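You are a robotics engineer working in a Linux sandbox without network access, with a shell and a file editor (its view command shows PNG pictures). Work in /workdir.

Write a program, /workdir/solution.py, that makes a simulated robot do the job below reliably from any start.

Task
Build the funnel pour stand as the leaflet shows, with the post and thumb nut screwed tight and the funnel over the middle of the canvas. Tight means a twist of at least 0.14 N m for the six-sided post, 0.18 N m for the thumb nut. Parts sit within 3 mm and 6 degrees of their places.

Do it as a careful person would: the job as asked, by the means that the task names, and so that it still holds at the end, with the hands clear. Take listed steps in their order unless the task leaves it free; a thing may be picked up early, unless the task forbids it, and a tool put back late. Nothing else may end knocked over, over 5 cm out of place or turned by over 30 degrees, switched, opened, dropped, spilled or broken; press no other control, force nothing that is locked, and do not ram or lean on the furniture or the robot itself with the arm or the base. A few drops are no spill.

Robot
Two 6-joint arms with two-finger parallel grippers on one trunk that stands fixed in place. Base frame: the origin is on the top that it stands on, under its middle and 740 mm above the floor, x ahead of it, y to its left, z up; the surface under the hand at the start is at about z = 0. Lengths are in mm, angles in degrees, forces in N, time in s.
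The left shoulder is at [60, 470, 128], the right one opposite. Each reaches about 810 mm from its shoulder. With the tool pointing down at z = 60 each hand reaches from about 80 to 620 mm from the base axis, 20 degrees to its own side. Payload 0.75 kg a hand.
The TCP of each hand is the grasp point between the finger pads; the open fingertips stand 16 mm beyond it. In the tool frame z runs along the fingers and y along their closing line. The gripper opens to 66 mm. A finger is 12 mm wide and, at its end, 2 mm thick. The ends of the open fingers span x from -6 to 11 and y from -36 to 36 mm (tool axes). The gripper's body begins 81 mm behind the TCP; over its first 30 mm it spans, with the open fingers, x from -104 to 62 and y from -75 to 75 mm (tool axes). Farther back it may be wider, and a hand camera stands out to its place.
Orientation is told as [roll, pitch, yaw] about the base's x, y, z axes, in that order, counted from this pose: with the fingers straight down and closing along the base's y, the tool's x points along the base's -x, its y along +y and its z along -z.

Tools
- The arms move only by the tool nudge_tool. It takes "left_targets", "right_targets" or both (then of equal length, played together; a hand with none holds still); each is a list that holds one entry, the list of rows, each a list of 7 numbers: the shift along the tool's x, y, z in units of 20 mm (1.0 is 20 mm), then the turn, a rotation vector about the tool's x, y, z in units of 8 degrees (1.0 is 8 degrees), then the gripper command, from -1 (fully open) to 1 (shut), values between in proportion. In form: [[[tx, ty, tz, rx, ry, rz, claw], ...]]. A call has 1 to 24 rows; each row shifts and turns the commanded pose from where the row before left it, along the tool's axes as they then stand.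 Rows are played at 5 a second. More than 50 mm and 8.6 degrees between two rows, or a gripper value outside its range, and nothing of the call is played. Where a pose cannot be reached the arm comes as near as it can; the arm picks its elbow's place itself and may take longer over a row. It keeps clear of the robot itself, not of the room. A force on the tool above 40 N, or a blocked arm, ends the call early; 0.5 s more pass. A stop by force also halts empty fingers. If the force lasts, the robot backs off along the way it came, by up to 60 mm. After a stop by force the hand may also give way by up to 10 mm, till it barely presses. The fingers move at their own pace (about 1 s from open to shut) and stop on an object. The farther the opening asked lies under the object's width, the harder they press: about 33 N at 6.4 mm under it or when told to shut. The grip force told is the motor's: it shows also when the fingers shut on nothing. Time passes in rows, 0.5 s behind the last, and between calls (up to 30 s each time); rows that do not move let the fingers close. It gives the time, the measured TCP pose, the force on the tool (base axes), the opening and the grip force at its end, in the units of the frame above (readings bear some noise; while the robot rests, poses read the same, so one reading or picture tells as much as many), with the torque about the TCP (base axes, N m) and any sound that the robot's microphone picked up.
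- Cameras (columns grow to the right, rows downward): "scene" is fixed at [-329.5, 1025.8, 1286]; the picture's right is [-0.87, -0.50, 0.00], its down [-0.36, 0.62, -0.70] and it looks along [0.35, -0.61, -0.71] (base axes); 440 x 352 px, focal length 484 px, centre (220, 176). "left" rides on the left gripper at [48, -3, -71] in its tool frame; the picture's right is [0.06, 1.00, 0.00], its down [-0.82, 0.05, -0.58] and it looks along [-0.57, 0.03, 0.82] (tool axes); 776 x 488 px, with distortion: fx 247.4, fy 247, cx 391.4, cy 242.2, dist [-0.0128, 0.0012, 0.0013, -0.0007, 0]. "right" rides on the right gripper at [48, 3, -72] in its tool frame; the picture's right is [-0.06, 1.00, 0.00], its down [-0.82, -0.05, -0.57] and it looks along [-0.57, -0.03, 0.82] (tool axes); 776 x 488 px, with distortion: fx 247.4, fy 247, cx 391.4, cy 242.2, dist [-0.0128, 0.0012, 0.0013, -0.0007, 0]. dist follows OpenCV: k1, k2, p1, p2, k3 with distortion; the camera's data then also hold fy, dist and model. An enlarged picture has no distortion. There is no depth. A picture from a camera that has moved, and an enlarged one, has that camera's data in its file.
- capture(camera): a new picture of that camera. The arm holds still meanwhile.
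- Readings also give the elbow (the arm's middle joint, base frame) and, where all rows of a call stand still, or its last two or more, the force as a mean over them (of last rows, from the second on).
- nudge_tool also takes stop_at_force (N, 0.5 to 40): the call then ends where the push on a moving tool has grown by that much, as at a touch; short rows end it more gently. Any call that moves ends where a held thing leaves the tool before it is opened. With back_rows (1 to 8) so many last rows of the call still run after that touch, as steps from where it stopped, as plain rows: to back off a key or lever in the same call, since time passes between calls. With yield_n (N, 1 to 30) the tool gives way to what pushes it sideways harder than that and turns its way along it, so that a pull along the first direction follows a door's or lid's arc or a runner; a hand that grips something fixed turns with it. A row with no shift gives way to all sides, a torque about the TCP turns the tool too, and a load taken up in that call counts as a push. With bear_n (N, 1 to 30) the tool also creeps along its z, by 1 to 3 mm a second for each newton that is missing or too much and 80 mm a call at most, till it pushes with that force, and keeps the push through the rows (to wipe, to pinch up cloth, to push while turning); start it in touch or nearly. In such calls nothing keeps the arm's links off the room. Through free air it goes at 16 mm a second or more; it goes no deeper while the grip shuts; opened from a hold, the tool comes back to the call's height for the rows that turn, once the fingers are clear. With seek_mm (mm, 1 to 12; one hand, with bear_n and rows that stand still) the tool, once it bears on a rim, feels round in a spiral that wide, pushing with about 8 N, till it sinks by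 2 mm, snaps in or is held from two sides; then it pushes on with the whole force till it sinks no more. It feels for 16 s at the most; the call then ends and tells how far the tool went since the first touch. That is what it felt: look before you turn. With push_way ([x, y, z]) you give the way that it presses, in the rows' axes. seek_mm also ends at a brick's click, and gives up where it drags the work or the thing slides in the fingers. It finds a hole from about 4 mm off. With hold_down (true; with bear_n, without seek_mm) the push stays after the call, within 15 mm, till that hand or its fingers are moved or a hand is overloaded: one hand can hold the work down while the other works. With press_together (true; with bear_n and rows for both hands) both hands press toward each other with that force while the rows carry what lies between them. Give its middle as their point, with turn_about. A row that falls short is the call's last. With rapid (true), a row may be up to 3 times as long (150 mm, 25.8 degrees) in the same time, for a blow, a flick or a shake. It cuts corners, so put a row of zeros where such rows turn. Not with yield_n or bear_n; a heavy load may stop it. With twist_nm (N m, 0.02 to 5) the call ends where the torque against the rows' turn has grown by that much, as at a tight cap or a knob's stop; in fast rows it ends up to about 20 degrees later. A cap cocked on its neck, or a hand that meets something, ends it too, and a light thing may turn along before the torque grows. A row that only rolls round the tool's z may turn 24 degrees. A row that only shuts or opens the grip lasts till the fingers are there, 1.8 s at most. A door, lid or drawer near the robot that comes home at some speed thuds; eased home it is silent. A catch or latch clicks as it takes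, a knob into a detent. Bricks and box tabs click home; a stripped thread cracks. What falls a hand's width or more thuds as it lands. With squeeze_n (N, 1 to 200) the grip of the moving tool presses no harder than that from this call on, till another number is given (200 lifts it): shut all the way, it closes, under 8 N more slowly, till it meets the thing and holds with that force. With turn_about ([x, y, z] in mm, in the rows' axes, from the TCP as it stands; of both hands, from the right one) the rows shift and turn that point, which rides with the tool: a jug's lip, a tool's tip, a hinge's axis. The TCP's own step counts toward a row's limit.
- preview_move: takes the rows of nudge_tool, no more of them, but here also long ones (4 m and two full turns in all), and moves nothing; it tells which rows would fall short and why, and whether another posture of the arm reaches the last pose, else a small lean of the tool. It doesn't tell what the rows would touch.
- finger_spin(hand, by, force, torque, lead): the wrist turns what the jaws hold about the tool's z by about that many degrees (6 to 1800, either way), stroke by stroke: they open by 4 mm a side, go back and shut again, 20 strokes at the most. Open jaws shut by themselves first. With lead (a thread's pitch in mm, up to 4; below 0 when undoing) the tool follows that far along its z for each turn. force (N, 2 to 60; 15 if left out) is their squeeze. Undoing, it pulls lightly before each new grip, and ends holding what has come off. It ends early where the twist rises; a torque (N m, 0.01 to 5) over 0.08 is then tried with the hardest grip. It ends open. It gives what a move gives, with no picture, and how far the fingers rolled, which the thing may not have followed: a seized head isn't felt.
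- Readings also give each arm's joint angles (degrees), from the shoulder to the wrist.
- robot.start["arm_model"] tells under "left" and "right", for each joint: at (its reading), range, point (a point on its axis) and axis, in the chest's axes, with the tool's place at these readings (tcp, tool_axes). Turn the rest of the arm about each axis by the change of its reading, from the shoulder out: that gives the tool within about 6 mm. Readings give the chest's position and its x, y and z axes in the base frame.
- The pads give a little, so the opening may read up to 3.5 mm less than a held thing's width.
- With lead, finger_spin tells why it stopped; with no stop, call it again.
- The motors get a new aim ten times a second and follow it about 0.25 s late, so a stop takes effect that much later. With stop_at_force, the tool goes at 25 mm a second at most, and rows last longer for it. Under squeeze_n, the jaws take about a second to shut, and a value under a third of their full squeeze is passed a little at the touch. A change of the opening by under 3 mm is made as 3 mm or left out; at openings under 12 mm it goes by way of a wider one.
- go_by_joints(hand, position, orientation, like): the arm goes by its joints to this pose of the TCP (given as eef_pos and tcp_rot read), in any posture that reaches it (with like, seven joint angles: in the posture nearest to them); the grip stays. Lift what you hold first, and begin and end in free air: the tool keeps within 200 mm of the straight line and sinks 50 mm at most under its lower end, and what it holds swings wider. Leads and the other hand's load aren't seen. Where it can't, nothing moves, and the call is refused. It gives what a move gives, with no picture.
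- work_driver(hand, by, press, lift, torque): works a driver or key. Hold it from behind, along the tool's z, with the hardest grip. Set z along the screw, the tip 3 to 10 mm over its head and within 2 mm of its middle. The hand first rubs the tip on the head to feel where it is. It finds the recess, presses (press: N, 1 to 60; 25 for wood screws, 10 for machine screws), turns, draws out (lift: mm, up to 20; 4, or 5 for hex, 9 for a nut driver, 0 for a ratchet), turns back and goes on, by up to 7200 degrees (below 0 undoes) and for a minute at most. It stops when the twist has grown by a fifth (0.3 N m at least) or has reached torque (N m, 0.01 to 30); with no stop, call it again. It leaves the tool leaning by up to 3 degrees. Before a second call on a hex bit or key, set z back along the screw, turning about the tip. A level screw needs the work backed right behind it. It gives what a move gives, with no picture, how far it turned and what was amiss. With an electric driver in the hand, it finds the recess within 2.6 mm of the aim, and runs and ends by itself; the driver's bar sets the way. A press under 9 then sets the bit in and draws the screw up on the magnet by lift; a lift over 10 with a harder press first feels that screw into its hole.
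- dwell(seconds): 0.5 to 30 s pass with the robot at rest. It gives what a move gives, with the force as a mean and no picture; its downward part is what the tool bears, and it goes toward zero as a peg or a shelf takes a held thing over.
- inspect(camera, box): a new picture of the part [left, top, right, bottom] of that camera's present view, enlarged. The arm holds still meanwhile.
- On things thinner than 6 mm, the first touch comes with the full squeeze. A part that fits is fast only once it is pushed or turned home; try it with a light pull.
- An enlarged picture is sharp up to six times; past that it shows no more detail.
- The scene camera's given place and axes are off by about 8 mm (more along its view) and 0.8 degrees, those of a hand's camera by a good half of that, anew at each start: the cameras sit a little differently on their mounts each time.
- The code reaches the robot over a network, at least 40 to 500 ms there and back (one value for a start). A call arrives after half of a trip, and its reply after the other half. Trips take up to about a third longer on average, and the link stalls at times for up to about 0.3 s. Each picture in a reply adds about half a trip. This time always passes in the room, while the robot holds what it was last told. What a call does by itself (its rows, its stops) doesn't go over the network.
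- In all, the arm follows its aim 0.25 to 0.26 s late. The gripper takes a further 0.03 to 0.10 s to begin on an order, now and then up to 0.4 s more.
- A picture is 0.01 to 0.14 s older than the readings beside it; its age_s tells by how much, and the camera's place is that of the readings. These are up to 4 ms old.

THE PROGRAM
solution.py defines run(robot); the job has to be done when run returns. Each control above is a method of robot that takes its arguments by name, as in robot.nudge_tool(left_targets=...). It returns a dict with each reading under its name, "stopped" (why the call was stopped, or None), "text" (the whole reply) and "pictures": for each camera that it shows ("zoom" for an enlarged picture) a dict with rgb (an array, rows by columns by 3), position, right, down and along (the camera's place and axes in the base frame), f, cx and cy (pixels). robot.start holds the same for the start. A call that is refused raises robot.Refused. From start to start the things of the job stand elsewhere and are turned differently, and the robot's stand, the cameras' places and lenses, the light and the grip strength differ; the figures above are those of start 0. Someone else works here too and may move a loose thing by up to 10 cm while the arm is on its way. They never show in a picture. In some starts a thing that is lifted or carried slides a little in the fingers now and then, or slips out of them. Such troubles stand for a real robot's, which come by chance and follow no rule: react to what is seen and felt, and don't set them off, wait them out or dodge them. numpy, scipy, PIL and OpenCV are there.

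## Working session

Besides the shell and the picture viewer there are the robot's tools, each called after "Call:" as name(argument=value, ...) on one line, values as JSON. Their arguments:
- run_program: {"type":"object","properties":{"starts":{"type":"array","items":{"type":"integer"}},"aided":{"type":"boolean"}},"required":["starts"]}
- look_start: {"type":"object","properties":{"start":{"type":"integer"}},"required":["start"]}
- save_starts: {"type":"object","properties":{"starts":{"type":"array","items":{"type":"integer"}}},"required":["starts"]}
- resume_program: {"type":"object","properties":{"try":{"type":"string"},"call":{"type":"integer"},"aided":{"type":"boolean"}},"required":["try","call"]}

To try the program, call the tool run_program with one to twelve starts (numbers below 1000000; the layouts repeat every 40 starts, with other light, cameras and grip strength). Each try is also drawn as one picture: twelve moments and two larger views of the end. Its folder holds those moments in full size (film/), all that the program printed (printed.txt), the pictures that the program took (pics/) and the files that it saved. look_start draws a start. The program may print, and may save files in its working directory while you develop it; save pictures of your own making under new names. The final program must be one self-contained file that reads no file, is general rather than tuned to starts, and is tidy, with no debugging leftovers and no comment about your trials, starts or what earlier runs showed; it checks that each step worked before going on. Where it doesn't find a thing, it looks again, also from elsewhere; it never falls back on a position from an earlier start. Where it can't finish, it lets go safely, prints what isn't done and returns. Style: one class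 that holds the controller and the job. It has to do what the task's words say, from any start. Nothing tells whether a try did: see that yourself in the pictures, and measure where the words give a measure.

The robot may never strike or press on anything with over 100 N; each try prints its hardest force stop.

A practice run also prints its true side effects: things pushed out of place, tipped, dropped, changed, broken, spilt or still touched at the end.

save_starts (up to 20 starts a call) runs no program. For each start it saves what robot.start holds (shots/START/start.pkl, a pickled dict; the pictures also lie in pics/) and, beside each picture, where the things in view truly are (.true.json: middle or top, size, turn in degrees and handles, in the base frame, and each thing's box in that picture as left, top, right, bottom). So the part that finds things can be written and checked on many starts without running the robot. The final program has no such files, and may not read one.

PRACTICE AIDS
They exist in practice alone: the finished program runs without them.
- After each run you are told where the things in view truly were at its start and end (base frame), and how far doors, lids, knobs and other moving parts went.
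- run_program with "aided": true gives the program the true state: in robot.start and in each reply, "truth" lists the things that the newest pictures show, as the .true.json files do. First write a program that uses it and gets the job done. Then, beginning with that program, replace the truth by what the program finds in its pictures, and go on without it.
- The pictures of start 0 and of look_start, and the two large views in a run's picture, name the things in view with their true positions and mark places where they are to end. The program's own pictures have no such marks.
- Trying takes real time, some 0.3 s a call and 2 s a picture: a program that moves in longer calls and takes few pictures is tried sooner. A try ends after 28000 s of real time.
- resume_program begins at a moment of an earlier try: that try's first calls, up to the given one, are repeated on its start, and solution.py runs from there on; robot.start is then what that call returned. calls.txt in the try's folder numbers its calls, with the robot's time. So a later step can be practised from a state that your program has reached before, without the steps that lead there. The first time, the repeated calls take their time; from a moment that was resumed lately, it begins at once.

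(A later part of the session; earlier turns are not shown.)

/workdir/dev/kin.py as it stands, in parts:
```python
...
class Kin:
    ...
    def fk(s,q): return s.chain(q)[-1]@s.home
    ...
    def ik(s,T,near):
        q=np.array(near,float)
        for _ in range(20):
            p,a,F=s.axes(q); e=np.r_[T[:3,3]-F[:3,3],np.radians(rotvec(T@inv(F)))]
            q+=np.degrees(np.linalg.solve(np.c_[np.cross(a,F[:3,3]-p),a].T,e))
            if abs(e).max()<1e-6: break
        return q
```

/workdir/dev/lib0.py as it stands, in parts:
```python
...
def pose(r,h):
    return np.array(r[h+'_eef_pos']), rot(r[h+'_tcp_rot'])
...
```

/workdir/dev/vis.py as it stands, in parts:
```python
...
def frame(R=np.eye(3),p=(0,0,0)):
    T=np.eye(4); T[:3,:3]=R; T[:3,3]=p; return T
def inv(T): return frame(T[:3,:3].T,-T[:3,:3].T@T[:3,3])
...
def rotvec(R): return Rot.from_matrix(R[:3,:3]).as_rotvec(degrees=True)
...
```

```bash
cd /workdir; python3 -c "
import pickle,glob,numpy as np
np.set_printoptions(suppress=True,linewidth=170,precision=2)
L=pickle.load(open(sorted(glob.glob('runs/*/log.pkl'))[-1],'rb'))
for tag,t,a,q,tau in L: print('%-8s%5.1f'%(tag,t),a-q,tau)
E=np.array([l[2]-l[3] for l in L]); T=np.array([l[4] for l in L])
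for j in range(6):
    c=np.polyfit(E[:,j],T[:,j],1); print(j,c,(T[:,j]-np.polyval(c,E[:,j])).std()/abs(c[0]))
"
```

```text
go        3.4 [-0.36 -0.58  0.59 -0.01 -0.15 -0.15] [ 0.13 -0.43 -3.86  0.21 -1.98  0.04]
slow      4.4 [ 0.19 -0.08  0.56  0.04  0.13 -0.03] [ 0.04 -0.88 -1.83 -0.09 -0.9  -0.06]
slow      5.4 [0.37 0.29 0.5  0.05 0.3  0.26] [-0.2  -1.31 -1.73 -0.24 -0.61 -0.02]
slow      6.5 [ 0.16  0.4   0.43 -0.02  0.48  0.09] [-0.14 -1.15 -1.82 -0.19 -0.71 -0.02]
slow      7.4 [-0.1   0.35  0.58  0.37  0.19 -0.16] [-0.14 -1.27 -1.91 -0.22 -0.69 -0.06]
slow      8.4 [-0.06  0.55  0.29  0.16  0.44 -0.06] [-0.27 -1.25 -1.83 -0.16 -0.66 -0.02]
dwell     9.5 [0.01 0.34 0.31 0.13 0.36 0.04] [ 0.11 -0.96 -1.26  0.05 -0.46 -0.  ]
dwell    10.6 [-0.05  0.32  0.31  0.19  0.3  -0.04] [-0.27 -1.01 -1.39 -0.22 -0.48  0.02]
dwell    12.2 [-0.06  0.35  0.23  0.19  0.35 -0.04] [-0.07 -0.71 -1.31 -0.05 -0.65 -0.02]
dwell    14.8 [-0.06  0.35  0.13  0.17  0.31 -0.03] [ 0.14 -0.64 -0.81  0.   -0.32 -0.03]
dwell    19.3 [-0.07  0.31  0.08  0.15  0.26 -0.02] [-0.02 -0.3  -0.39 -0.04 -0.21 -0.01]
slow     20.3 [-0.17 -0.22 -0.32 -0.2  -0.12 -0.19] [-0.05  1.08  1.32  0.09  0.43  0.05]
slow     21.3 [-0.23 -0.54 -0.39 -0.31 -0.15  0.03] [-0.13  2.14  1.72  0.03 -0.    0.06]
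slow     22.3 [-0.27 -0.55 -0.3  -0.11 -0.1  -0.06] [-0.06  1.24  0.31  0.12 -0.28  0.11]
slow     23.3 [ 0.05 -0.59 -0.39 -0.43 -0.21  0.24] [0.22 1.82 1.64 0.26 0.14 0.06]
slow     24.3 [-0.01 -0.52 -0.38 -0.16 -0.16  0.06] [ 0.41  1.7   1.34  0.25  0.1  -0.02]
dwell    25.4 [ 0.   -0.46 -0.37 -0.15 -0.08  0.07] [ 0.27  1.58  0.8   0.18 -0.17  0.01]
dwell    26.4 [ 0.03 -0.45 -0.33 -0.22 -0.05  0.11] [ 0.14  1.45  0.58  0.14 -0.27  0.03]
dwell    28.0 [-0.02 -0.44 -0.29 -0.14 -0.04  0.03] [ 0.02  1.43  0.52  0.03 -0.29  0.02]
dwell    30.6 [ 0.02 -0.36 -0.24 -0.13 -0.03  0.07] [ 0.    1.27  0.7  -0.   -0.13  0.  ]
dwell    35.2 [ 0.03 -0.28 -0.18 -0.11 -0.03  0.07] [ 0.22  0.76 -0.05  0.14 -0.36 -0.01]
pre      36.9 [ 0.01 -0.59 -0.4  -0.18 -0.34  0.28] [-0.08  1.98  1.72  0.11  0.16  0.07]
dither1  38.9 [-0.11 -0.23 -0.07 -0.09  0.09 -0.07] [ 0.15  0.22 -0.96  0.15 -0.8   0.03]
pre      40.5 [ 0.01  0.64  0.51  0.25 -0.04 -0.28] [ 0.15 -1.45 -1.62 -0.01 -0.43 -0.02]
dither1  42.5 [ 0.    0.12  0.01 -0.06  0.08  0.12] [ 0.17  0.09 -0.19  0.17 -0.17  0.02]
pre      44.2 [ 0.04 -0.35 -0.93 -0.39  0.17  0.3 ] [-0.09  1.79  1.74  0.06  0.32  0.07]
dither2  47.4 [ 0.01 -0.1  -0.1  -0.17 -0.07  0.28] [0.2  0.27 0.22 0.2  0.07 0.02]
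pre      49.0 [-0.21  0.62  0.13  0.4   0.36 -0.25] [-0.31 -1.23 -1.82 -0.37 -0.59 -0.07]
dither2  52.2 [ 0.27  0.03 -0.08 -0.22  0.13  0.55] [ 0.03  0.05 -0.7   0.02 -0.65 -0.04]
go       55.6 [ 1.58  0.57 -0.89  0.15 -0.05 -1.62] [-2.08  1.88  5.7  -0.01  3.74  0.4 ]
slow     56.5 [ 1.97  0.78 -0.39  0.56  0.38 -1.63] [-2.14 -2.2   0.59 -0.54  1.09  0.47]
slow     57.8 [ 2.14  0.65 -0.02  0.74  0.15 -2.24] [-2.17 -1.97  0.54 -0.59  1.1   0.38]
slow     58.9 [ 2.13  0.8  -0.07  0.8   0.26 -2.62] [-2.74 -2.99 -1.16 -0.62  0.02  0.5 ]
slow     59.8 [ 2.25  0.42  0.65  0.87 -0.19 -2.44] [-3.35 -3.54 -2.18 -0.9  -0.58  0.41]
slow     60.8 [ 2.51  0.29  0.83  1.06 -0.41 -2.2 ] [-3.03 -3.01 -0.47 -0.68  0.62  0.44]
dwell    61.9 [ 2.5   0.3   0.78  1.06 -0.37 -2.21] [-3.56 -3.14 -1.69 -0.86 -0.31  0.48]
dwell    63.0 [ 2.48  0.25  0.83  1.09 -0.46 -2.23] [-3.24 -3.77 -1.75 -0.72 -0.    0.48]
dwell    64.6 [ 2.44  0.25  0.78  1.08 -0.42 -2.26] [-3.4  -3.19 -1.4  -0.79 -0.01  0.45]
dwell    67.1 [ 2.45  0.17  0.83  1.02 -0.51 -2.24] [-3.49 -3.07 -1.07 -0.76  0.2   0.48]
dwell    71.7 [ 2.42  0.16  0.74  1.05 -0.49 -2.27] [-3.19 -3.19 -1.13 -0.66  0.23  0.45]
slow     72.7 [ 1.95 -0.38  0.3   0.43 -0.96 -2.74] [-2.49  0.46  3.52 -0.29  2.72  0.56]
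slow     73.7 [ 1.57 -0.86 -0.23  0.08 -0.79 -2.75] [-1.9   2.67  4.38  0.13  2.43  0.49]
slow     74.8 [ 1.28 -1.36 -0.39 -0.01 -0.8  -2.58] [-1.82  3.85  4.1   0.24  1.58  0.49]
slow     75.8 [ 1.12 -1.86 -0.12  0.21 -0.99 -2.52] [-2.04  4.89  4.43  0.16  1.18  0.47]
slow     76.8 [ 0.9  -2.26 -0.22 -0.14 -0.88 -2.67] [-1.21  4.77  2.94  0.32 -0.08  0.46]
dwell    77.8 [ 0.93 -2.21 -0.16 -0.17 -0.89 -2.64] [-1.28  4.69  2.87  0.27 -0.09  0.39]
dwell    79.1 [ 0.92 -2.13 -0.18 -0.11 -0.82 -2.65] [-1.19  4.81  2.63  0.35 -0.4   0.45]
dwell    80.7 [ 0.96 -2.1  -0.1  -0.15 -0.84 -2.61] [-0.63  4.59  2.58  0.55 -0.3   0.45]
dwell    83.2 [ 0.95 -2.07  0.09 -0.09 -0.93 -2.62] [-1.44  2.93  1.48  0.26 -0.4   0.42]
dwell    87.8 [ 0.99 -1.94  0.25  0.03 -0.97 -2.59] [-1.58  2.56  0.33  0.19 -1.15  0.39]
pre      89.4 [ 0.83 -2.23 -0.15 -0.34 -1.27 -2.52] [-1.21  6.64  5.45  0.58  1.52  0.46]
dither1  91.4 [ 1.01 -1.55  0.05  0.12 -0.49 -2.08] [-1.64  3.84  2.77 -0.14  0.1   0.41]
pre      93.0 [ 1.15 -1.17  0.08  0.57 -0.08 -1.66] [-1.05 -1.38 -5.04 -0.07 -4.14  0.34]
dither1  95.0 [ 1.03 -1.1  -0.13  0.07 -0.34 -2.16] [-1.59  1.87  0.15  0.03 -1.05  0.45]
pre      96.6 [ 0.72 -1.96 -0.91 -0.21 -0.52 -2.34] [-1.07  4.32  1.95  0.42 -0.59  0.43]
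dither2  99.7 [ 0.96 -1.26 -0.22  0.03 -0.54 -2.03] [-1.32  2.08 -0.01  0.23 -1.11  0.35]
pre     101.3 [ 1.15 -1.18  0.34  0.36 -0.08 -1.65] [-1.61 -0.78 -4.38 -0.24 -4.04  0.32]
dither2 104.5 [ 1.   -1.15  0.   -0.01 -0.25 -2.4 ] [-1.84 -1.5  -5.02  0.03 -4.03  0.46]
0 [-1.29 -0.04] 0.21829880565744259
1 [-2.3  -0.52] 0.6098678552754061
2 [-3.27  0.3 ] 0.5764847663880207
3 [-0.78  0.06] 0.19423866977535129
4 [-0.73 -0.37] 1.7180562132792032
5 [-0.18  0.02] 0.3180649712109566
```

```bash
cd /workdir; ls runs/008_start5/film; python3 -c "
import cv2,glob
f=sorted(glob.glob('runs/008_start5/film/*.png'))
im=cv2.imread(f[-1]); print(im.shape); cv2.imwrite('pics/a.png',im)"
```

```text
00_0s.png
01_11s.png
02_19s.png
03_31s.png
04_43s.png
05_49s.png
06_61s.png
07_67s.png
08_78s.png
09_89s.png
10_95s.png
11_105s.png
(400, 640, 3)
```

View /workdir/pics/a.png

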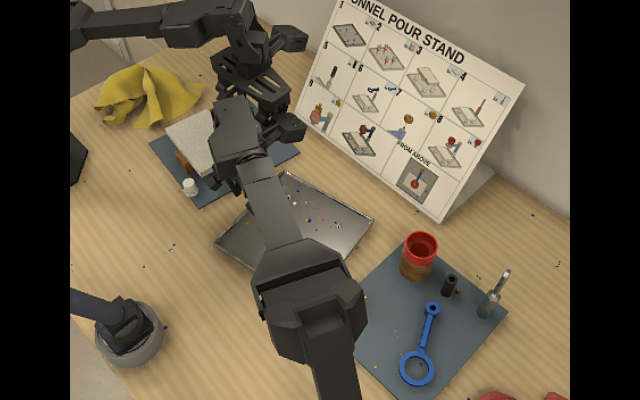

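```bash
cd /workdir; df -h . | tail -1; cat > solution.py <<'E'
import sys; sys.path.insert(0,'/workdir/dev')
from kin import *; from lib0 import pose,Bot; import pickle
U=[0,1,3,4,5,6]
def run(robot):
    Bot(robot).go('left',[200,330,250],[0,0,0],verbose=False)
    h='right'; k=Kin(robot.start['arm_model'][h]); log=[]; rng=np.random.default_rng(0)
    def meas(r):
        p,R=pose(r,h); return k.ik(frame(R,p),np.array(r[h+'_joint angles'])[U])
    S=dict(aim=meas(robot.start)); S['q']=S['aim'].copy()
    def play(qs,tag,goal):
        rows=[]; T=k.fk(S['aim'])
        for q in qs:
            N=k.fk(q); d=inv(T)@N; T=N; rows.append([*map(float,d[:3,3]/20),*map(float,rotvec(d)/8),-1])
        r=robot.nudge_tool(**{h+'_targets':[rows]}); S['aim']=qs[-1]; rec(r,tag,goal)
    def rec(r,tag,goal):
        S['q']=q=meas(r)
        log.append((tag,r['t'],S['aim'].copy(),q,goal,k.fk(q)[:3,3]-k.fk(goal)[:3,3]))
    def ramp(b,n,hold=0):
        s=(1-np.cos(np.linspace(0,np.pi,n+1)[1:]))/2
        return list(S['aim']+s[:,None]*(b-S['aim']))+[b]*hold
    d=np.array([.1,.55,.35,.2,.25,.15])
    tol=np.array([.03,.04,.04,.07,.07,.15])
    for P in ([250,-250,120],[260,0,150],[300,-100,100]):
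        q0=k.ik(frame(np.diag([-1.,1,-1]),P),S['aim'])
        play(ramp(q0,18,1),'go',q0)
        for trial,(dP,n) in enumerate([([0,0,0],5),([3,0,0],5),([3,-2,0],5),([3,-2,-5],5),([3,-2,-35],8),([2,-1,-35],5),([2,-1,-38],5)]):
            g=k.ik(frame(np.diag([-1.,1,-1]),np.add(P,dP)),q0)
            for it in range(4):
                e=g-S['q']; lag=S['aim']-S['q']; s=np.sign(e)
                aim=np.where(abs(e)>tol,g+s*np.maximum(d*0.8,s*lag),S['aim'])
                play(ramp(aim,n if it==0 else 4,1),'t%d.%d'%(trial,it),g)
            rec(robot.dwell(seconds=1.5),'dwell',g)
    pickle.dump(log,open('log.pkl','wb'))
E
```

```text
/dev/vda        252G  1.9G   80G   3% /
```

Call:
run_program(starts=[5])

```text
start 5: the program ran to its end; ended at 200 s after 109 calls; force stops 0; side effects: none; picture: runs/009_start5/film.png
truly, at the start (base frame, mm): drip pan middle [334.0, -39.0, 11.0], turned 100.0 degrees; canvas riser middle [449.0, 292.0, 21.0], turned 105.0 degrees; canvas riser middle [357.0, 139.0, 21.0], turned -81.0 degrees; canvas riser middle [421.0, 195.0, 21.0], turned -67.0 degrees; canvas riser middle [254.0, 182.0, 21.0], turned 3.0 degrees; small canvas middle [336.0, 237.0, 49.0], turned -97.0 degrees; spacer sleeve middle [441.0, -316.0, 31.0], turned -35.0 degrees; ring arm middle [336.0, -347.0, 16.0], turned -65.0 degrees; pouring funnel middle [440.0, -245.0, 49.0], turned 90.0 degrees; funnel divider middle [306.0, -216.0, 28.0], turned -34.0 degrees; six-sided post middle [455.0, -385.0, 82.0], turned 90.0 degrees; thumb nut middle [224.0, -231.0, 8.0], turned 49.0 degrees; riser board middle [376.0, 231.0, 21.0], turned -97.0 degrees; funnel board middle [365.0, -305.0, 31.0], turned -90.0 degrees; funnel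 stand leaflet middle [648.0, -9.0, 133.0], turned -91.0 degrees; red painting t-shirt middle [306.0, -579.0, 35.0], its own corners (two of the hem, then the upper outer ends) [[246.0, -603.0, 1.0], [297.0, -556.0, 1.0], [412.0, -590.0, 1.0], [330.0, -618.0, 1.0]], the middle of its top edge [322.0, -600.0, 77.0], 17% lying open
truly, at the end (base frame, mm): drip pan middle [334.0, -39.0, 11.0], turned 100.0 degrees; canvas riser middle [449.0, 292.0, 21.0], turned 105.0 degrees; canvas riser middle [357.0, 139.0, 21.0], turned -81.0 degrees; canvas riser middle [421.0, 195.0, 21.0], turned -67.0 degrees; canvas riser middle [254.0, 182.0, 21.0], turned 3.0 degrees; small canvas middle [336.0, 237.0, 49.0], turned -97.0 degrees; spacer sleeve middle [441.0, -316.0, 31.0], turned -35.0 degrees; ring arm middle [336.0, -347.0, 16.0], turned -65.0 degrees; pouring funnel middle [440.0, -245.0, 49.0], turned 90.0 degrees; funnel divider middle [306.0, -216.0, 28.0], turned -34.0 degrees; six-sided post middle [455.0, -385.0, 82.0], turned 90.0 degrees; thumb nut middle [224.0, -231.0, 8.0], turned 49.0 degrees; funnel board middle [365.0, -305.0, 31.0], turned -90.0 degrees; riser board middle [376.0, 231.0, 21.0], turned -97.0 degrees; yellow towel middle [335.0, 486.0, 22.0], its own corners [[279.0, 530.0, 1.0], [241.0, 446.0, 28.0], [267.0, 419.0, 1.0], [475.0, 424.0, 3.0]], 28% lying open; funnel stand leaflet middle [648.0, -9.0, 133.0], turned -91.0 degrees
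```

```bash
cd /workdir; python3 -c "
import pickle,glob,numpy as np
np.set_printoptions(suppress=True,linewidth=170,precision=2)
L=pickle.load(open(sorted(glob.glob('runs/*/log.pkl'))[-1],'rb'))
for tag,t,a,q,g,e in L[:72]: print('%-6s'%(tag),'lag',a-q,'err',q-g,e.round(1))
"
```

```text
go     lag [-0.24 -0.54  0.57 -0.02 -0.31 -0.03] err [ 0.24  0.54 -0.57  0.02  0.31  0.03] [ 0.3  2.3 -0. ]
t0.0   lag [-0.29 -0.48  0.36 -0.   -0.16 -0.15] err [ 0.05 -0.06  0.21  0.   -0.15  0.15] [-0.6 -0.3 -0.7]
t0.1   lag [-0.27  0.34 -0.49 -0.02  0.22 -0.23] err [-0.01  0.1   0.21  0.02 -0.02  0.08] [-0.7 -0.8 -1.5]
t0.2   lag [-0.26 -0.49 -0.47 -0.01  0.1  -0.22] err [-0.03  0.05 -0.01  0.01  0.1   0.06] [-0.1 -0.3 -0.2]
t0.3   lag [ 0.03 -0.51 -0.39  0.04  0.14 -0.42] err [ 0.05  0.01 -0.1  -0.04 -0.34  0.27] [1.  1.4 0.4]
dwell  lag [ 0.03 -0.46 -0.34  0.05  0.18 -0.32] err [ 0.05 -0.04 -0.15 -0.05 -0.38  0.17] [1.3 1.7 0.9]
t1.0   lag [-0.3   0.58 -0.57  0.01  0.43 -0.14] err [ 0.22 -0.14  0.23 -0.01 -0.23 -0.18] [-1.1  0.4 -0.4]
t1.1   lag [-0.28  0.39 -0.44  0.06  0.27  0.21] err [-0.02  0.18 -0.13 -0.06  0.16 -0.09] [ 0.3 -0.1 -0.3]
t1.2   lag [-0.15 -0.45  0.29  0.09  0.01 -0.17] err [-0.15  0.01 -0.01 -0.09 -0.21  0.29] [ 1.3 -0.1  0. ]
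t1.3   lag [ 0.14 -0.32  0.18  0.17  0.33 -0.31] err [-0.06 -0.12  0.1  -0.01 -0.13  0.14] [ 0.2 -0.3  0.1]
dwell  lag [ 0.14 -0.28  0.11  0.17  0.35 -0.31] err [-0.06 -0.16  0.17 -0.01 -0.15  0.15] [ 0.  -0.5  0. ]
t2.0   lag [ 0.08 -0.14  0.07 -0.22  0.21  0.19] err [-0.16 -0.3   0.21  0.38  0.14 -0.5 ] [-1.4 -0.9  0.5]
t2.1   lag [ 0.26  0.41 -0.43 -0.09 -0.31  0.51] err [-0.18  0.03  0.15 -0.14  0.11 -0.33] [ 0.2 -1.8 -0.9]
t2.2   lag [-0.    0.42 -0.58  0.24 -0.08 -0.18] err [ 0.26  0.02  0.15 -0.08 -0.23  0.69] [-0.8  0.7 -0.8]
t2.3   lag [-0.18  0.34 -0.5   0.02  0.3   0.01] err [ 0.1   0.1  -0.08  0.22 -0.1  -0.19] [-0.4  1.4 -0.1]
dwell  lag [-0.12  0.35 -0.43 -0.06  0.29  0.1 ] err [ 0.04  0.09 -0.15  0.3  -0.09 -0.28] [-0.1  1.6  0.3]
t3.0   lag [ 0.07  0.38  0.53 -0.08 -0.32  0.27] err [-0.18  0.06 -0.25 -0.08  0.12 -0.15] [ 1.5 -0.1  0.9]
t3.1   lag [-0.03 -0.29  0.18 -0.06  0.1   0.25] err [ 0.11 -0.15  0.35  0.22 -0.42  0.02] [-1.2  0.5 -0.9]
t3.2   lag [ 0.06  0.61 -0.69 -0.4   0.38  0.41] err [-0.14 -0.17  0.41  0.24 -0.18 -0.14] [-1.1 -1.2 -1.1]
t3.3   lag [ 0.24  0.6  -0.78 -0.16  0.54  0.14] err [-0.16  0.01  0.09 -0.24 -0.16  0.13] [ 1.2 -1.  -0.5]
dwell  lag [ 0.24  0.64 -0.76 -0.15  0.62  0.13] err [-0.16 -0.02  0.07 -0.24 -0.24  0.14] [ 1.5 -0.7 -0.2]
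t4.0   lag [ 0.08  0.34  0.39 -0.   -0.01  0.1 ] err [ 0.15  0.3  -0.11  0.16 -0.19  0.17] [-0.2  1.7 -1. ]
t4.1   lag [-0.08 -0.53  0.32  0.15  0.21 -0.27] err [-0.    0.09  0.07 -0.31 -0.01  0.15] [ 0.4 -1.  -0.8]
t4.2   lag [ 0.06 -0.49 -0.43  0.07  0.11  0.11] err [-0.14 -0.04  0.15  0.09  0.09 -0.39] [-0.5 -1.2 -0.5]
t4.3   lag [ 0.18 -0.35 -0.48 -0.21  0.17  0.24] err [-0.1  -0.18  0.05  0.05 -0.37 -0.12] [1.  0.6 0.7]
dwell  lag [ 0.23 -0.34 -0.41 -0.29  0.16  0.33] err [-0.15 -0.19 -0.03  0.13 -0.36 -0.21] [1.3 0.9 1.1]
t5.0   lag [ 0.1   0.63 -0.36  0.07  0.36 -0.18] err [ 0.13 -0.19 -0.05 -0.36 -0.16  0.51] [1.  0.5 1.2]
t5.1   lag [-0.22  0.5   0.14  0.13  0.21 -0.2 ] err [0.14 0.13 0.14 0.03 0.15 0.02] [-1.6 -0.6 -1.3]
t5.2   lag [-0.32 -0.5  -0.32  0.09  0.12 -0.25] err [ 0.1   0.06  0.04  0.07 -0.32  0.07] [ 0.   1.1 -0.5]
t5.3   lag [-0.24 -0.48 -0.35  0.02  0.54 -0.02] err [-0.08 -0.02  0.07  0.14 -0.34 -0.15] [ 0.5  0.6 -0.2]
dwell  lag [-0.29 -0.44 -0.33  0.1   0.54 -0.12] err [-0.03 -0.07  0.05  0.06 -0.34 -0.06] [0.6 0.7 0.1]
t6.0   lag [ 0.13  0.47  0.29  0.09 -0.02 -0.09] err [-0.05 -0.03 -0.01  0.07 -0.18 -0.08] [0.5 0.5 0.2]
t6.1   lag [ 0.16  0.42  0.24  0.08  0.34 -0.1 ] err [-0.03  0.02  0.04  0.08 -0.14 -0.07] [ 0.1  0.2 -0.3]
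t6.2   lag [ 0.22  0.28 -0.28 -0.26  0.29  0.33] err [-0.05  0.16 -0.    0.1   0.05 -0.5 ] [-0.2 -0.2 -0.8]
t6.3   lag [ 0.28 -0.6  -0.23 -0.36  0.1   0.45] err [-0.07  0.16 -0.05  0.11  0.24 -0.12] [-0.4 -0.5 -0.6]
dwell  lag [ 0.31 -0.58 -0.18 -0.35  0.18  0.47] err [-0.1   0.14 -0.1   0.1   0.16 -0.15] [ 0.1 -0.2 -0.3]
go     lag [ 0.09  0.44 -0.9   0.28  0.58 -0.01] err [-0.09 -0.44  0.9  -0.28 -0.58  0.01] [ 1.1 -1.9 -0.8]
t0.0   lag [ 0.18  0.02 -0.2   0.34 -0.11 -0.11] err [-0.09  0.42 -0.7  -0.06  0.69  0.11] [ 1.  -0.2 -0.1]
t0.1   lag [ 0.03 -0.82  0.68  0.39 -0.5  -0.14] err [ 0.14  0.38 -0.4  -0.12  0.3   0.14] [-0.6  0.8 -1.3]
t0.2   lag [-0.08 -1.24  1.02  0.2  -0.71  0.1 ] err [-0.    0.42 -0.34  0.2   0.22 -0.1 ] [-0.4  0.8 -2. ]
t0.3   lag [ 0.01 -1.56  0.64 -0.26 -0.28  0.29] err [-0.09  0.32  0.38  0.1  -0.43 -0.29] [ 0.5  0.1 -4.8]
dwell  lag [ 0.03 -1.52  0.65 -0.26 -0.33  0.21] err [-0.11  0.28  0.36  0.1  -0.38 -0.21] [ 0.6 -0.1 -4.4]
t1.0   lag [-0.11 -1.28 -0.04 -0.09 -0.46 -0.02] err [ 0.03 -0.27 -0.24 -0.17  0.66  0.32] [-0.3 -1.6  3.7]
t1.1   lag [-0.03  0.16  0.36  0.25 -0.21 -0.27] err [-0.05  0.28 -0.08 -0.09 -0.24  0.15] [ 1.2  0.8 -2.1]
t1.2   lag [ 0.13 -0.87  0.5   0.35 -0.23  0.13] err [-0.05  0.43 -0.15 -0.1   0.43 -0.25] [ 0.4 -1.1 -3.1]
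t1.3   lag [ 0.17 -1.19  0.53  0.33 -0.39  0.37] err [-0.04  0.32 -0.03  0.02  0.16 -0.24] [ 0.1 -0.4 -2.7]
dwell  lag [ 0.17 -1.12  0.49  0.29 -0.33  0.37] err [-0.04  0.25  0.01  0.06  0.09 -0.24] [-0.  -0.3 -2.3]
t2.0   lag [-0.05 -1.79  1.01  0.19 -0.58  0.15] err [-0.03  0.66 -0.52  0.16  0.25  0.07] [ 0.2  1.2 -3.2]
t2.1   lag [-0.05 -1.67  0.84  0.17 -0.28 -0.14] err [-0.03 -0.12  0.16 -0.33 -0.29  0.37] [ 1.5 -0.2  0.2]
t2.2   lag [ 0.11  0.51 -0.42  0.29 -0.   -0.02] err [-0.03 -0.07  0.14 -0.12  0.2  -0.13] [ 0.1 -1.4 -0.1]
t2.3   lag [ 0.09 -0.09  0.18  0.45 -0.57 -0.03] err [-0.01  0.6  -0.6  -0.16  0.37 -0.11] [ 1.   0.7 -2.2]
dwell  lag [ 0.08 -0.13  0.3   0.45 -0.64 -0.04] err [-0.    0.65 -0.72 -0.16  0.44 -0.1 ] [ 1.   0.9 -2. ]
t3.0   lag [ 0.07 -1.11  0.3   0.31 -0.14 -0.05] err [ 0.01  0.67 -0.    0.14 -0.5  -0.09] [ 0.2  2.  -6. ]
t3.1   lag [ 0.09 -1.38  0.08  0.3   0.12 -0.04] err [-0.01  0.27  0.22 -0.46  0.08 -0.1 ] [ 1.2 -1.6 -3.5]
t3.2   lag [ 0.05 -1.57  0.09  0.57 -0.48 -0.07] err [ 0.03  0.2  -0.37 -0.26  0.28 -0.07] [0.8 0.1 0.2]
t3.3   lag [ 0.06 -1.27  0.33  0.42 -0.24 -0.06] err [ 0.02 -0.31 -0.05  0.15 -0.23 -0.08] [-0.3  1.1  3. ]
dwell  lag [ 0.05 -1.23  0.33  0.42 -0.28 -0.07] err [ 0.03 -0.34 -0.05  0.15 -0.2  -0.08] [-0.4  1.   3.3]
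t4.0   lag [ 0.06  0.11  0.63  0.2  -0.32 -0.1 ] err [ 0.02  0.33 -0.31 -0.36  0.05 -0.04] [ 1.4  0.5 -1.3]
t4.1   lag [ 0.03 -0.79  0.94  0.54 -0.53 -0.13] err [ 0.05  0.35 -0.31 -0.34  0.25 -0.01] [ 0.8  0.  -1.5]
t4.2   lag [-0.12 -1.03  0.4   0.39 -0.13 -0.06] err [ 0.04  0.24  0.55  0.16 -0.39 -0.08] [-1.2 -0.5 -5. ]
t4.3   lag [-0.15 -1.34 -0.01 -0.05 -0.26 -0.08] err [ 0.03  0.3  -0.27 -0.11  0.46 -0.06] [-0.1 -0.6 -1.3]
dwell  lag [-0.18 -1.25 -0.    0.   -0.23 -0.11] err [ 0.05  0.22 -0.28 -0.16  0.43 -0.03] [-0.1 -0.4 -0.5]
t5.0   lag [ 0.08 -1.31  0.43  0.28 -0.6   0.21] err [ 0.    0.05 -0.15 -0.12  0.37 -0.09] [ 0.1 -0.8  0.3]
t5.1   lag [ 0.1  -1.33  0.6   0.38 -0.48  0.23] err [-0.02  0.02 -0.17 -0.1  -0.11 -0.11] [0.9 0.8 0.7]
t5.2   lag [ 0.08 -1.33  0.54  0.22 -0.34  0.24] err [ 0.    0.02  0.06  0.17  0.54 -0.12] [-1.4 -1.7 -0.5]
t5.3   lag [ 0.1  -1.24  0.2  -0.1  -0.53  0.24] err [-0.02 -0.07 -0.48 -0.06  0.19 -0.12] [0.9 1.  3.1]
dwell  lag [ 0.09 -1.18  0.19 -0.04 -0.45  0.22] err [-0.01 -0.13 -0.47 -0.12  0.11 -0.1 ] [1.1 1.2 3.6]
t6.0   lag [ 0.08  0.15  0.51  0.34 -0.31  0.2 ] err [ 0.    0.29 -0.23 -0.18 -0.14 -0.07] [ 1.1  1.  -1.4]
t6.1   lag [ 0.09 -0.69  0.45  0.55  0.05  0.21] err [-0.01  0.25  0.06 -0.2   0.15 -0.09] [ 0.4 -1.1 -2.5]
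t6.2   lag [ 0.08 -0.95 -0.06  0.44 -0.42  0.23] err [-0.    0.26 -0.22  0.1   0.22 -0.11] [-0.3  0.2 -1.2]
t6.3   lag [ 0.07 -1.16  0.48  0.08 -0.2   0.18] err [ 0.01  0.21 -0.2  -0.24 -0.22 -0.06] [ 1.3  1.1 -0.8]
dwell  lag [ 0.04 -1.12  0.47  0.17 -0.19  0.14] err [ 0.04  0.17 -0.19 -0.33 -0.23 -0.02] [ 1.3  1.1 -0.5]
```

```bash
cd /workdir; ls -la . dev runs; cat dev/lib0.py; cat dev/kin.py; cat solution.py
```

```text
.:
total 36
drwxr-xr-x  7 agent agent 4096 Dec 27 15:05 .
drwxr-xr-x 22 root  root  4096 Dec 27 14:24 ..
drwxr-xr-x  3 agent agent 4096 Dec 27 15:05 dev
drwxr-xr-x  2 agent agent 4096 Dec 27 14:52 pics
drwxr-xr-x 10 agent agent 4096 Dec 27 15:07 runs
drwxr-xr-x 42 agent agent 4096 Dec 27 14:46 shots
-rw-r--r--  1 agent agent 1769 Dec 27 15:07 solution.py
drwxr-xr-x  3 agent agent 4096 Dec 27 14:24 start0

dev:
total 520
drwxr-xr-x 3 agent agent   4096 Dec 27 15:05 .
drwxr-xr-x 7 agent agent   4096 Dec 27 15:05 ..
-rw-r--r-- 1 agent agent 204621 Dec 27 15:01 007_start2.ba
-rw-r--r-- 1 agent agent  21447 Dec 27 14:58 007_start2.poses
-rw-r--r-- 1 agent agent 208949 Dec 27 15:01 007_start39.ba
-rw-r--r-- 1 agent agent  21447 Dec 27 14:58 007_start39.poses
drwxr-xr-x 2 agent agent   4096 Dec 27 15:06 __pycache__
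-rw-r--r-- 1 agent agent   1357 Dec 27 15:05 kin.py
-rw-r--r-- 1 agent agent   2535 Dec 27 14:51 lib0.py
-rw-r--r-- 1 agent agent    573 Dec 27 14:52 mont.py
-rw-r--r-- 1 agent agent    585 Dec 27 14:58 t1.py
-rw-r--r-- 1 agent agent   3801 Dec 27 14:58 t2.py
-rw-r--r-- 1 agent agent    775 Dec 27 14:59 t3.py
-rw-r--r-- 1 agent agent   6481 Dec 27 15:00 t4.py
-rw-r--r-- 1 agent agent   1770 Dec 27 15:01 t5.py
-rw-r--r-- 1 agent agent    981 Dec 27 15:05 t6.py
-rw-r--r-- 1 agent agent    312 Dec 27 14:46 truth.py
-rw-r--r-- 1 agent agent   4545 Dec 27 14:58 vis.py

runs:
total 40
drwxr-xr-x 10 agent agent 4096 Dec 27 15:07 .
drwxr-xr-x  7 agent agent 4096 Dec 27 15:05 ..
drwxr-xr-x  4 agent agent 4096 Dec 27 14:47 003_start0
drwxr-xr-x  4 agent agent 4096 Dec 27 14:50 004_start39
drwxr-xr-x  4 agent agent 4096 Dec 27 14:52 005_start39
drwxr-xr-x  4 agent agent 4096 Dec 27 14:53 006_start1
drwxr-xr-x  4 agent agent 4096 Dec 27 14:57 007_start2
drwxr-xr-x  4 agent agent 4096 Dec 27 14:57 007_start39
drwxr-xr-x  4 agent agent 4096 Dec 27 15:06 008_start5
drwxr-xr-x  4 agent agent 4096 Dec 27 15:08 009_start5
import numpy as np, pickle, os
from scipy.spatial.transform import Rotation as Rot
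R0=np.diag([-1.,1,-1])
def rot(rpy): return Rot.from_euler('xyz',rpy,degrees=True).as_matrix()@R0
def pose(r,h):
    return np.array(r[h+'_eef_pos']), rot(r[h+'_tcp_rot'])
def rows(p,R,p1,R1,claw,step=30,n=None):
    d=p1-p; rv=Rot.from_matrix(R.T@R1).as_rotvec(degrees=True)
    n=n or int(max(1,np.ceil(np.linalg.norm(d)/step),np.ceil(np.linalg.norm(rv)/8)))
    out=[]
    for i in range(n):
        out.append([float(v) for v in list(R.T@d/n/20)+list(rv/n/8)+[claw]])
        R=R@Rot.from_rotvec(rv/n,degrees=True).as_matrix()
    return out
class Bot:
    def __init__(s,robot):
        s.robot=robot; s.r=robot.start; s.cmd={h:pose(s.r,h) for h in ('left','right')}; s.claw={'left':-1,'right':-1}
        s.log=[]
    def go(s,h,p,rpy,step=30,extra=0,verbose=True,**kw):
        p=np.array(p,float); R=rot(rpy) if np.ndim(rpy)==1 else rpy
        rr=rows(*s.cmd[h],p,R,s.claw[h],step)+[[0]*6+[s.claw[h]]]*extra
        for i in range(0,len(rr),24):
            s.r=s.robot.nudge_tool(**{h+'_targets':[rr[i:i+24]]},**kw)
        s.cmd[h]=(p,R)
        q,Q=pose(s.r,h)
        if verbose: print(h,'cmd',p.round(1),'err',(q-p).round(1),Rot.from_matrix(Q@R.T).as_rotvec(degrees=True).round(1),'F',s.r[h+'_contact_force'],'T',s.r[h+'_wrist_torque'],'q',s.r[h+'_joint angles'],s.r['stopped'] or '',[ (k,v) for k,v in s.r.items() if 'reach' in k])
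    def grip(s,h,c,**kw):
        s.claw[h]=c
        s.r=s.robot.nudge_tool(**{h+'_targets':[[[0]*6+[c]]]},**kw)
        print('grip',s.r[h+'_finger_gap'],s.r[h+'_grasp_force'])
    def rest(s,t=0.5):
        s.r=s.robot.dwell(seconds=t)
    def shot(s,cam,box=None,tag=''):
        r=s.robot.capture(camera=cam) if box is None else s.robot.inspect(camera=cam,box=[int(round(b)) for b in box])
        p=r['pictures'][cam if box is None else 'zoom']
        s.log.append(dict(cam=cam,box=box,tag=tag,pic=p,r={k:v for k,v in s.r.items() if k not in('pictures',)},truth=r.get('truth'),cmd=dict(s.cmd)))
        return p
    def save(s,name):
        pickle.dump(dict(start=s.robot.start,log=s.log),open(name,'wb'))
def project(p,X):
    d=np.asarray(X,float)-p['position']
    z=d@p['along']
    return np.stack([p['cx']+p['f']*(d@p['right'])/z,p['cy']+p['f']*(d@p['down'])/z],-1)
def zoom_at(b,h,X,mag=4,tag=''):
    p=b.shot(h,tag=tag+'_full')
    u=project(p,X); w,hh=776/mag/2,488/mag/2
    u[0]=np.clip(u[0],w,776-w); u[1]=np.clip(u[1],hh,488-hh)
    b.shot(h,[u[0]-w,u[1]-hh,u[0]+w,u[1]+hh],tag=tag)
from vis import *
class Kin:
    def __init__(s,m):
        use=[0,1,3,4,5,6]; up=np.array([0,0,128.])
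        s.at=np.array(m['at'])[use]; s.pt=np.array(m['point'])[use]+up; s.ax=unit(np.array(m['axis'])[use])
        s.range=np.array(m['range'])[use]
        s.home=frame(Rot.from_matrix(np.array(m['tool_axes']).T).as_matrix(),np.array(m['tcp'])+up)
    def chain(s,q):
        T=np.eye(4); Ts=[]
        for R,p in zip(turn(s.ax*(q-s.at)[:,None]),s.pt):
            T=T@frame(R,p-R@p); Ts.append(T)
        return Ts
    def fk(s,q): return s.chain(q)[-1]@s.home
    def axes(s,q):
        Ts=s.chain(q)
        return np.array([apply(T,p) for T,p in zip(Ts,s.pt)]),np.array([T[:3,:3]@a for T,a in zip(Ts,s.ax)]),Ts[-1]@s.home
    def torques(s,q):
        p,a,T=s.axes(q)
        masses=[(1,0.8,(p[1]+2*p[2])/3),(2,0.75,(p[2]+p[4])/2),(4,0.12,apply(T,[0,0,-160])),(5,0.65,apply(T,[-12,0,-110]))]
        tau=np.zeros(6)
        for j,m,c in masses:
            for k in range(j+1): tau[k]+=np.cross((c-p[k])/1000,[0,0,-9.81*m])@a[k]
        return tau
    def ik(s,T,near):
        q=np.array(near,float)
        for _ in range(20):
            p,a,F=s.axes(q); e=np.r_[T[:3,3]-F[:3,3],np.radians(rotvec(T@inv(F)))]
            q+=np.degrees(np.linalg.solve(np.c_[np.cross(a,F[:3,3]-p),a].T,e))
            if abs(e).max()<1e-6: break
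        return q
import sys; sys.path.insert(0,'/workdir/dev')
from kin import *; from lib0 import pose,Bot; import pickle
U=[0,1,3,4,5,6]
def run(robot):
    Bot(robot).go('left',[200,330,250],[0,0,0],verbose=False)
    h='right'; k=Kin(robot.start['arm_model'][h]); log=[]; rng=np.random.default_rng(0)
    def meas(r):
        p,R=pose(r,h); return k.ik(frame(R,p),np.array(r[h+'_joint angles'])[U])
    S=dict(aim=meas(robot.start)); S['q']=S['aim'].copy()
    def play(qs,tag,goal):
        rows=[]; T=k.fk(S['aim'])
        for q in qs:
            N=k.fk(q); d=inv(T)@N; T=N; rows.append([*map(float,d[:3,3]/20),*map(float,rotvec(d)/8),-1])
        r=robot.nudge_tool(**{h+'_targets':[rows]}); S['aim']=qs[-1]; rec(r,tag,goal)
    def rec(r,tag,goal):
        S['q']=q=meas(r)
        log.append((tag,r['t'],S['aim'].copy(),q,goal,k.fk(q)[:3,3]-k.fk(goal)[:3,3]))
    def ramp(b,n,hold=0):
        s=(1-np.cos(np.linspace(0,np.pi,n+1)[1:]))/2
        return list(S['aim']+s[:,None]*(b-S['aim']))+[b]*hold
    d=np.array([.1,.55,.35,.2,.25,.15])
    tol=np.array([.03,.04,.04,.07,.07,.15])
    for P in ([250,-250,120],[260,0,150],[300,-100,100]):
        q0=k.ik(frame(np.diag([-1.,1,-1]),P),S['aim'])
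        play(ramp(q0,18,1),'go',q0)
        for trial,(dP,n) in enumerate([([0,0,0],5),([3,0,0],5),([3,-2,0],5),([3,-2,-5],5),([3,-2,-35],8),([2,-1,-35],5),([2,-1,-38],5)]):
            g=k.ik(frame(np.diag([-1.,1,-1]),np.add(P,dP)),q0)
            for it in range(4):
                e=g-S['q']; lag=S['aim']-S['q']; s=np.sign(e)
                aim=np.where(abs(e)>tol,g+s*np.maximum(d*0.8,s*lag),S['aim'])
                play(ramp(aim,n if it==0 else 4,1),'t%d.%d'%(trial,it),g)
            rec(robot.dwell(seconds=1.5),'dwell',g)
    pickle.dump(log,open('log.pkl','wb'))
```

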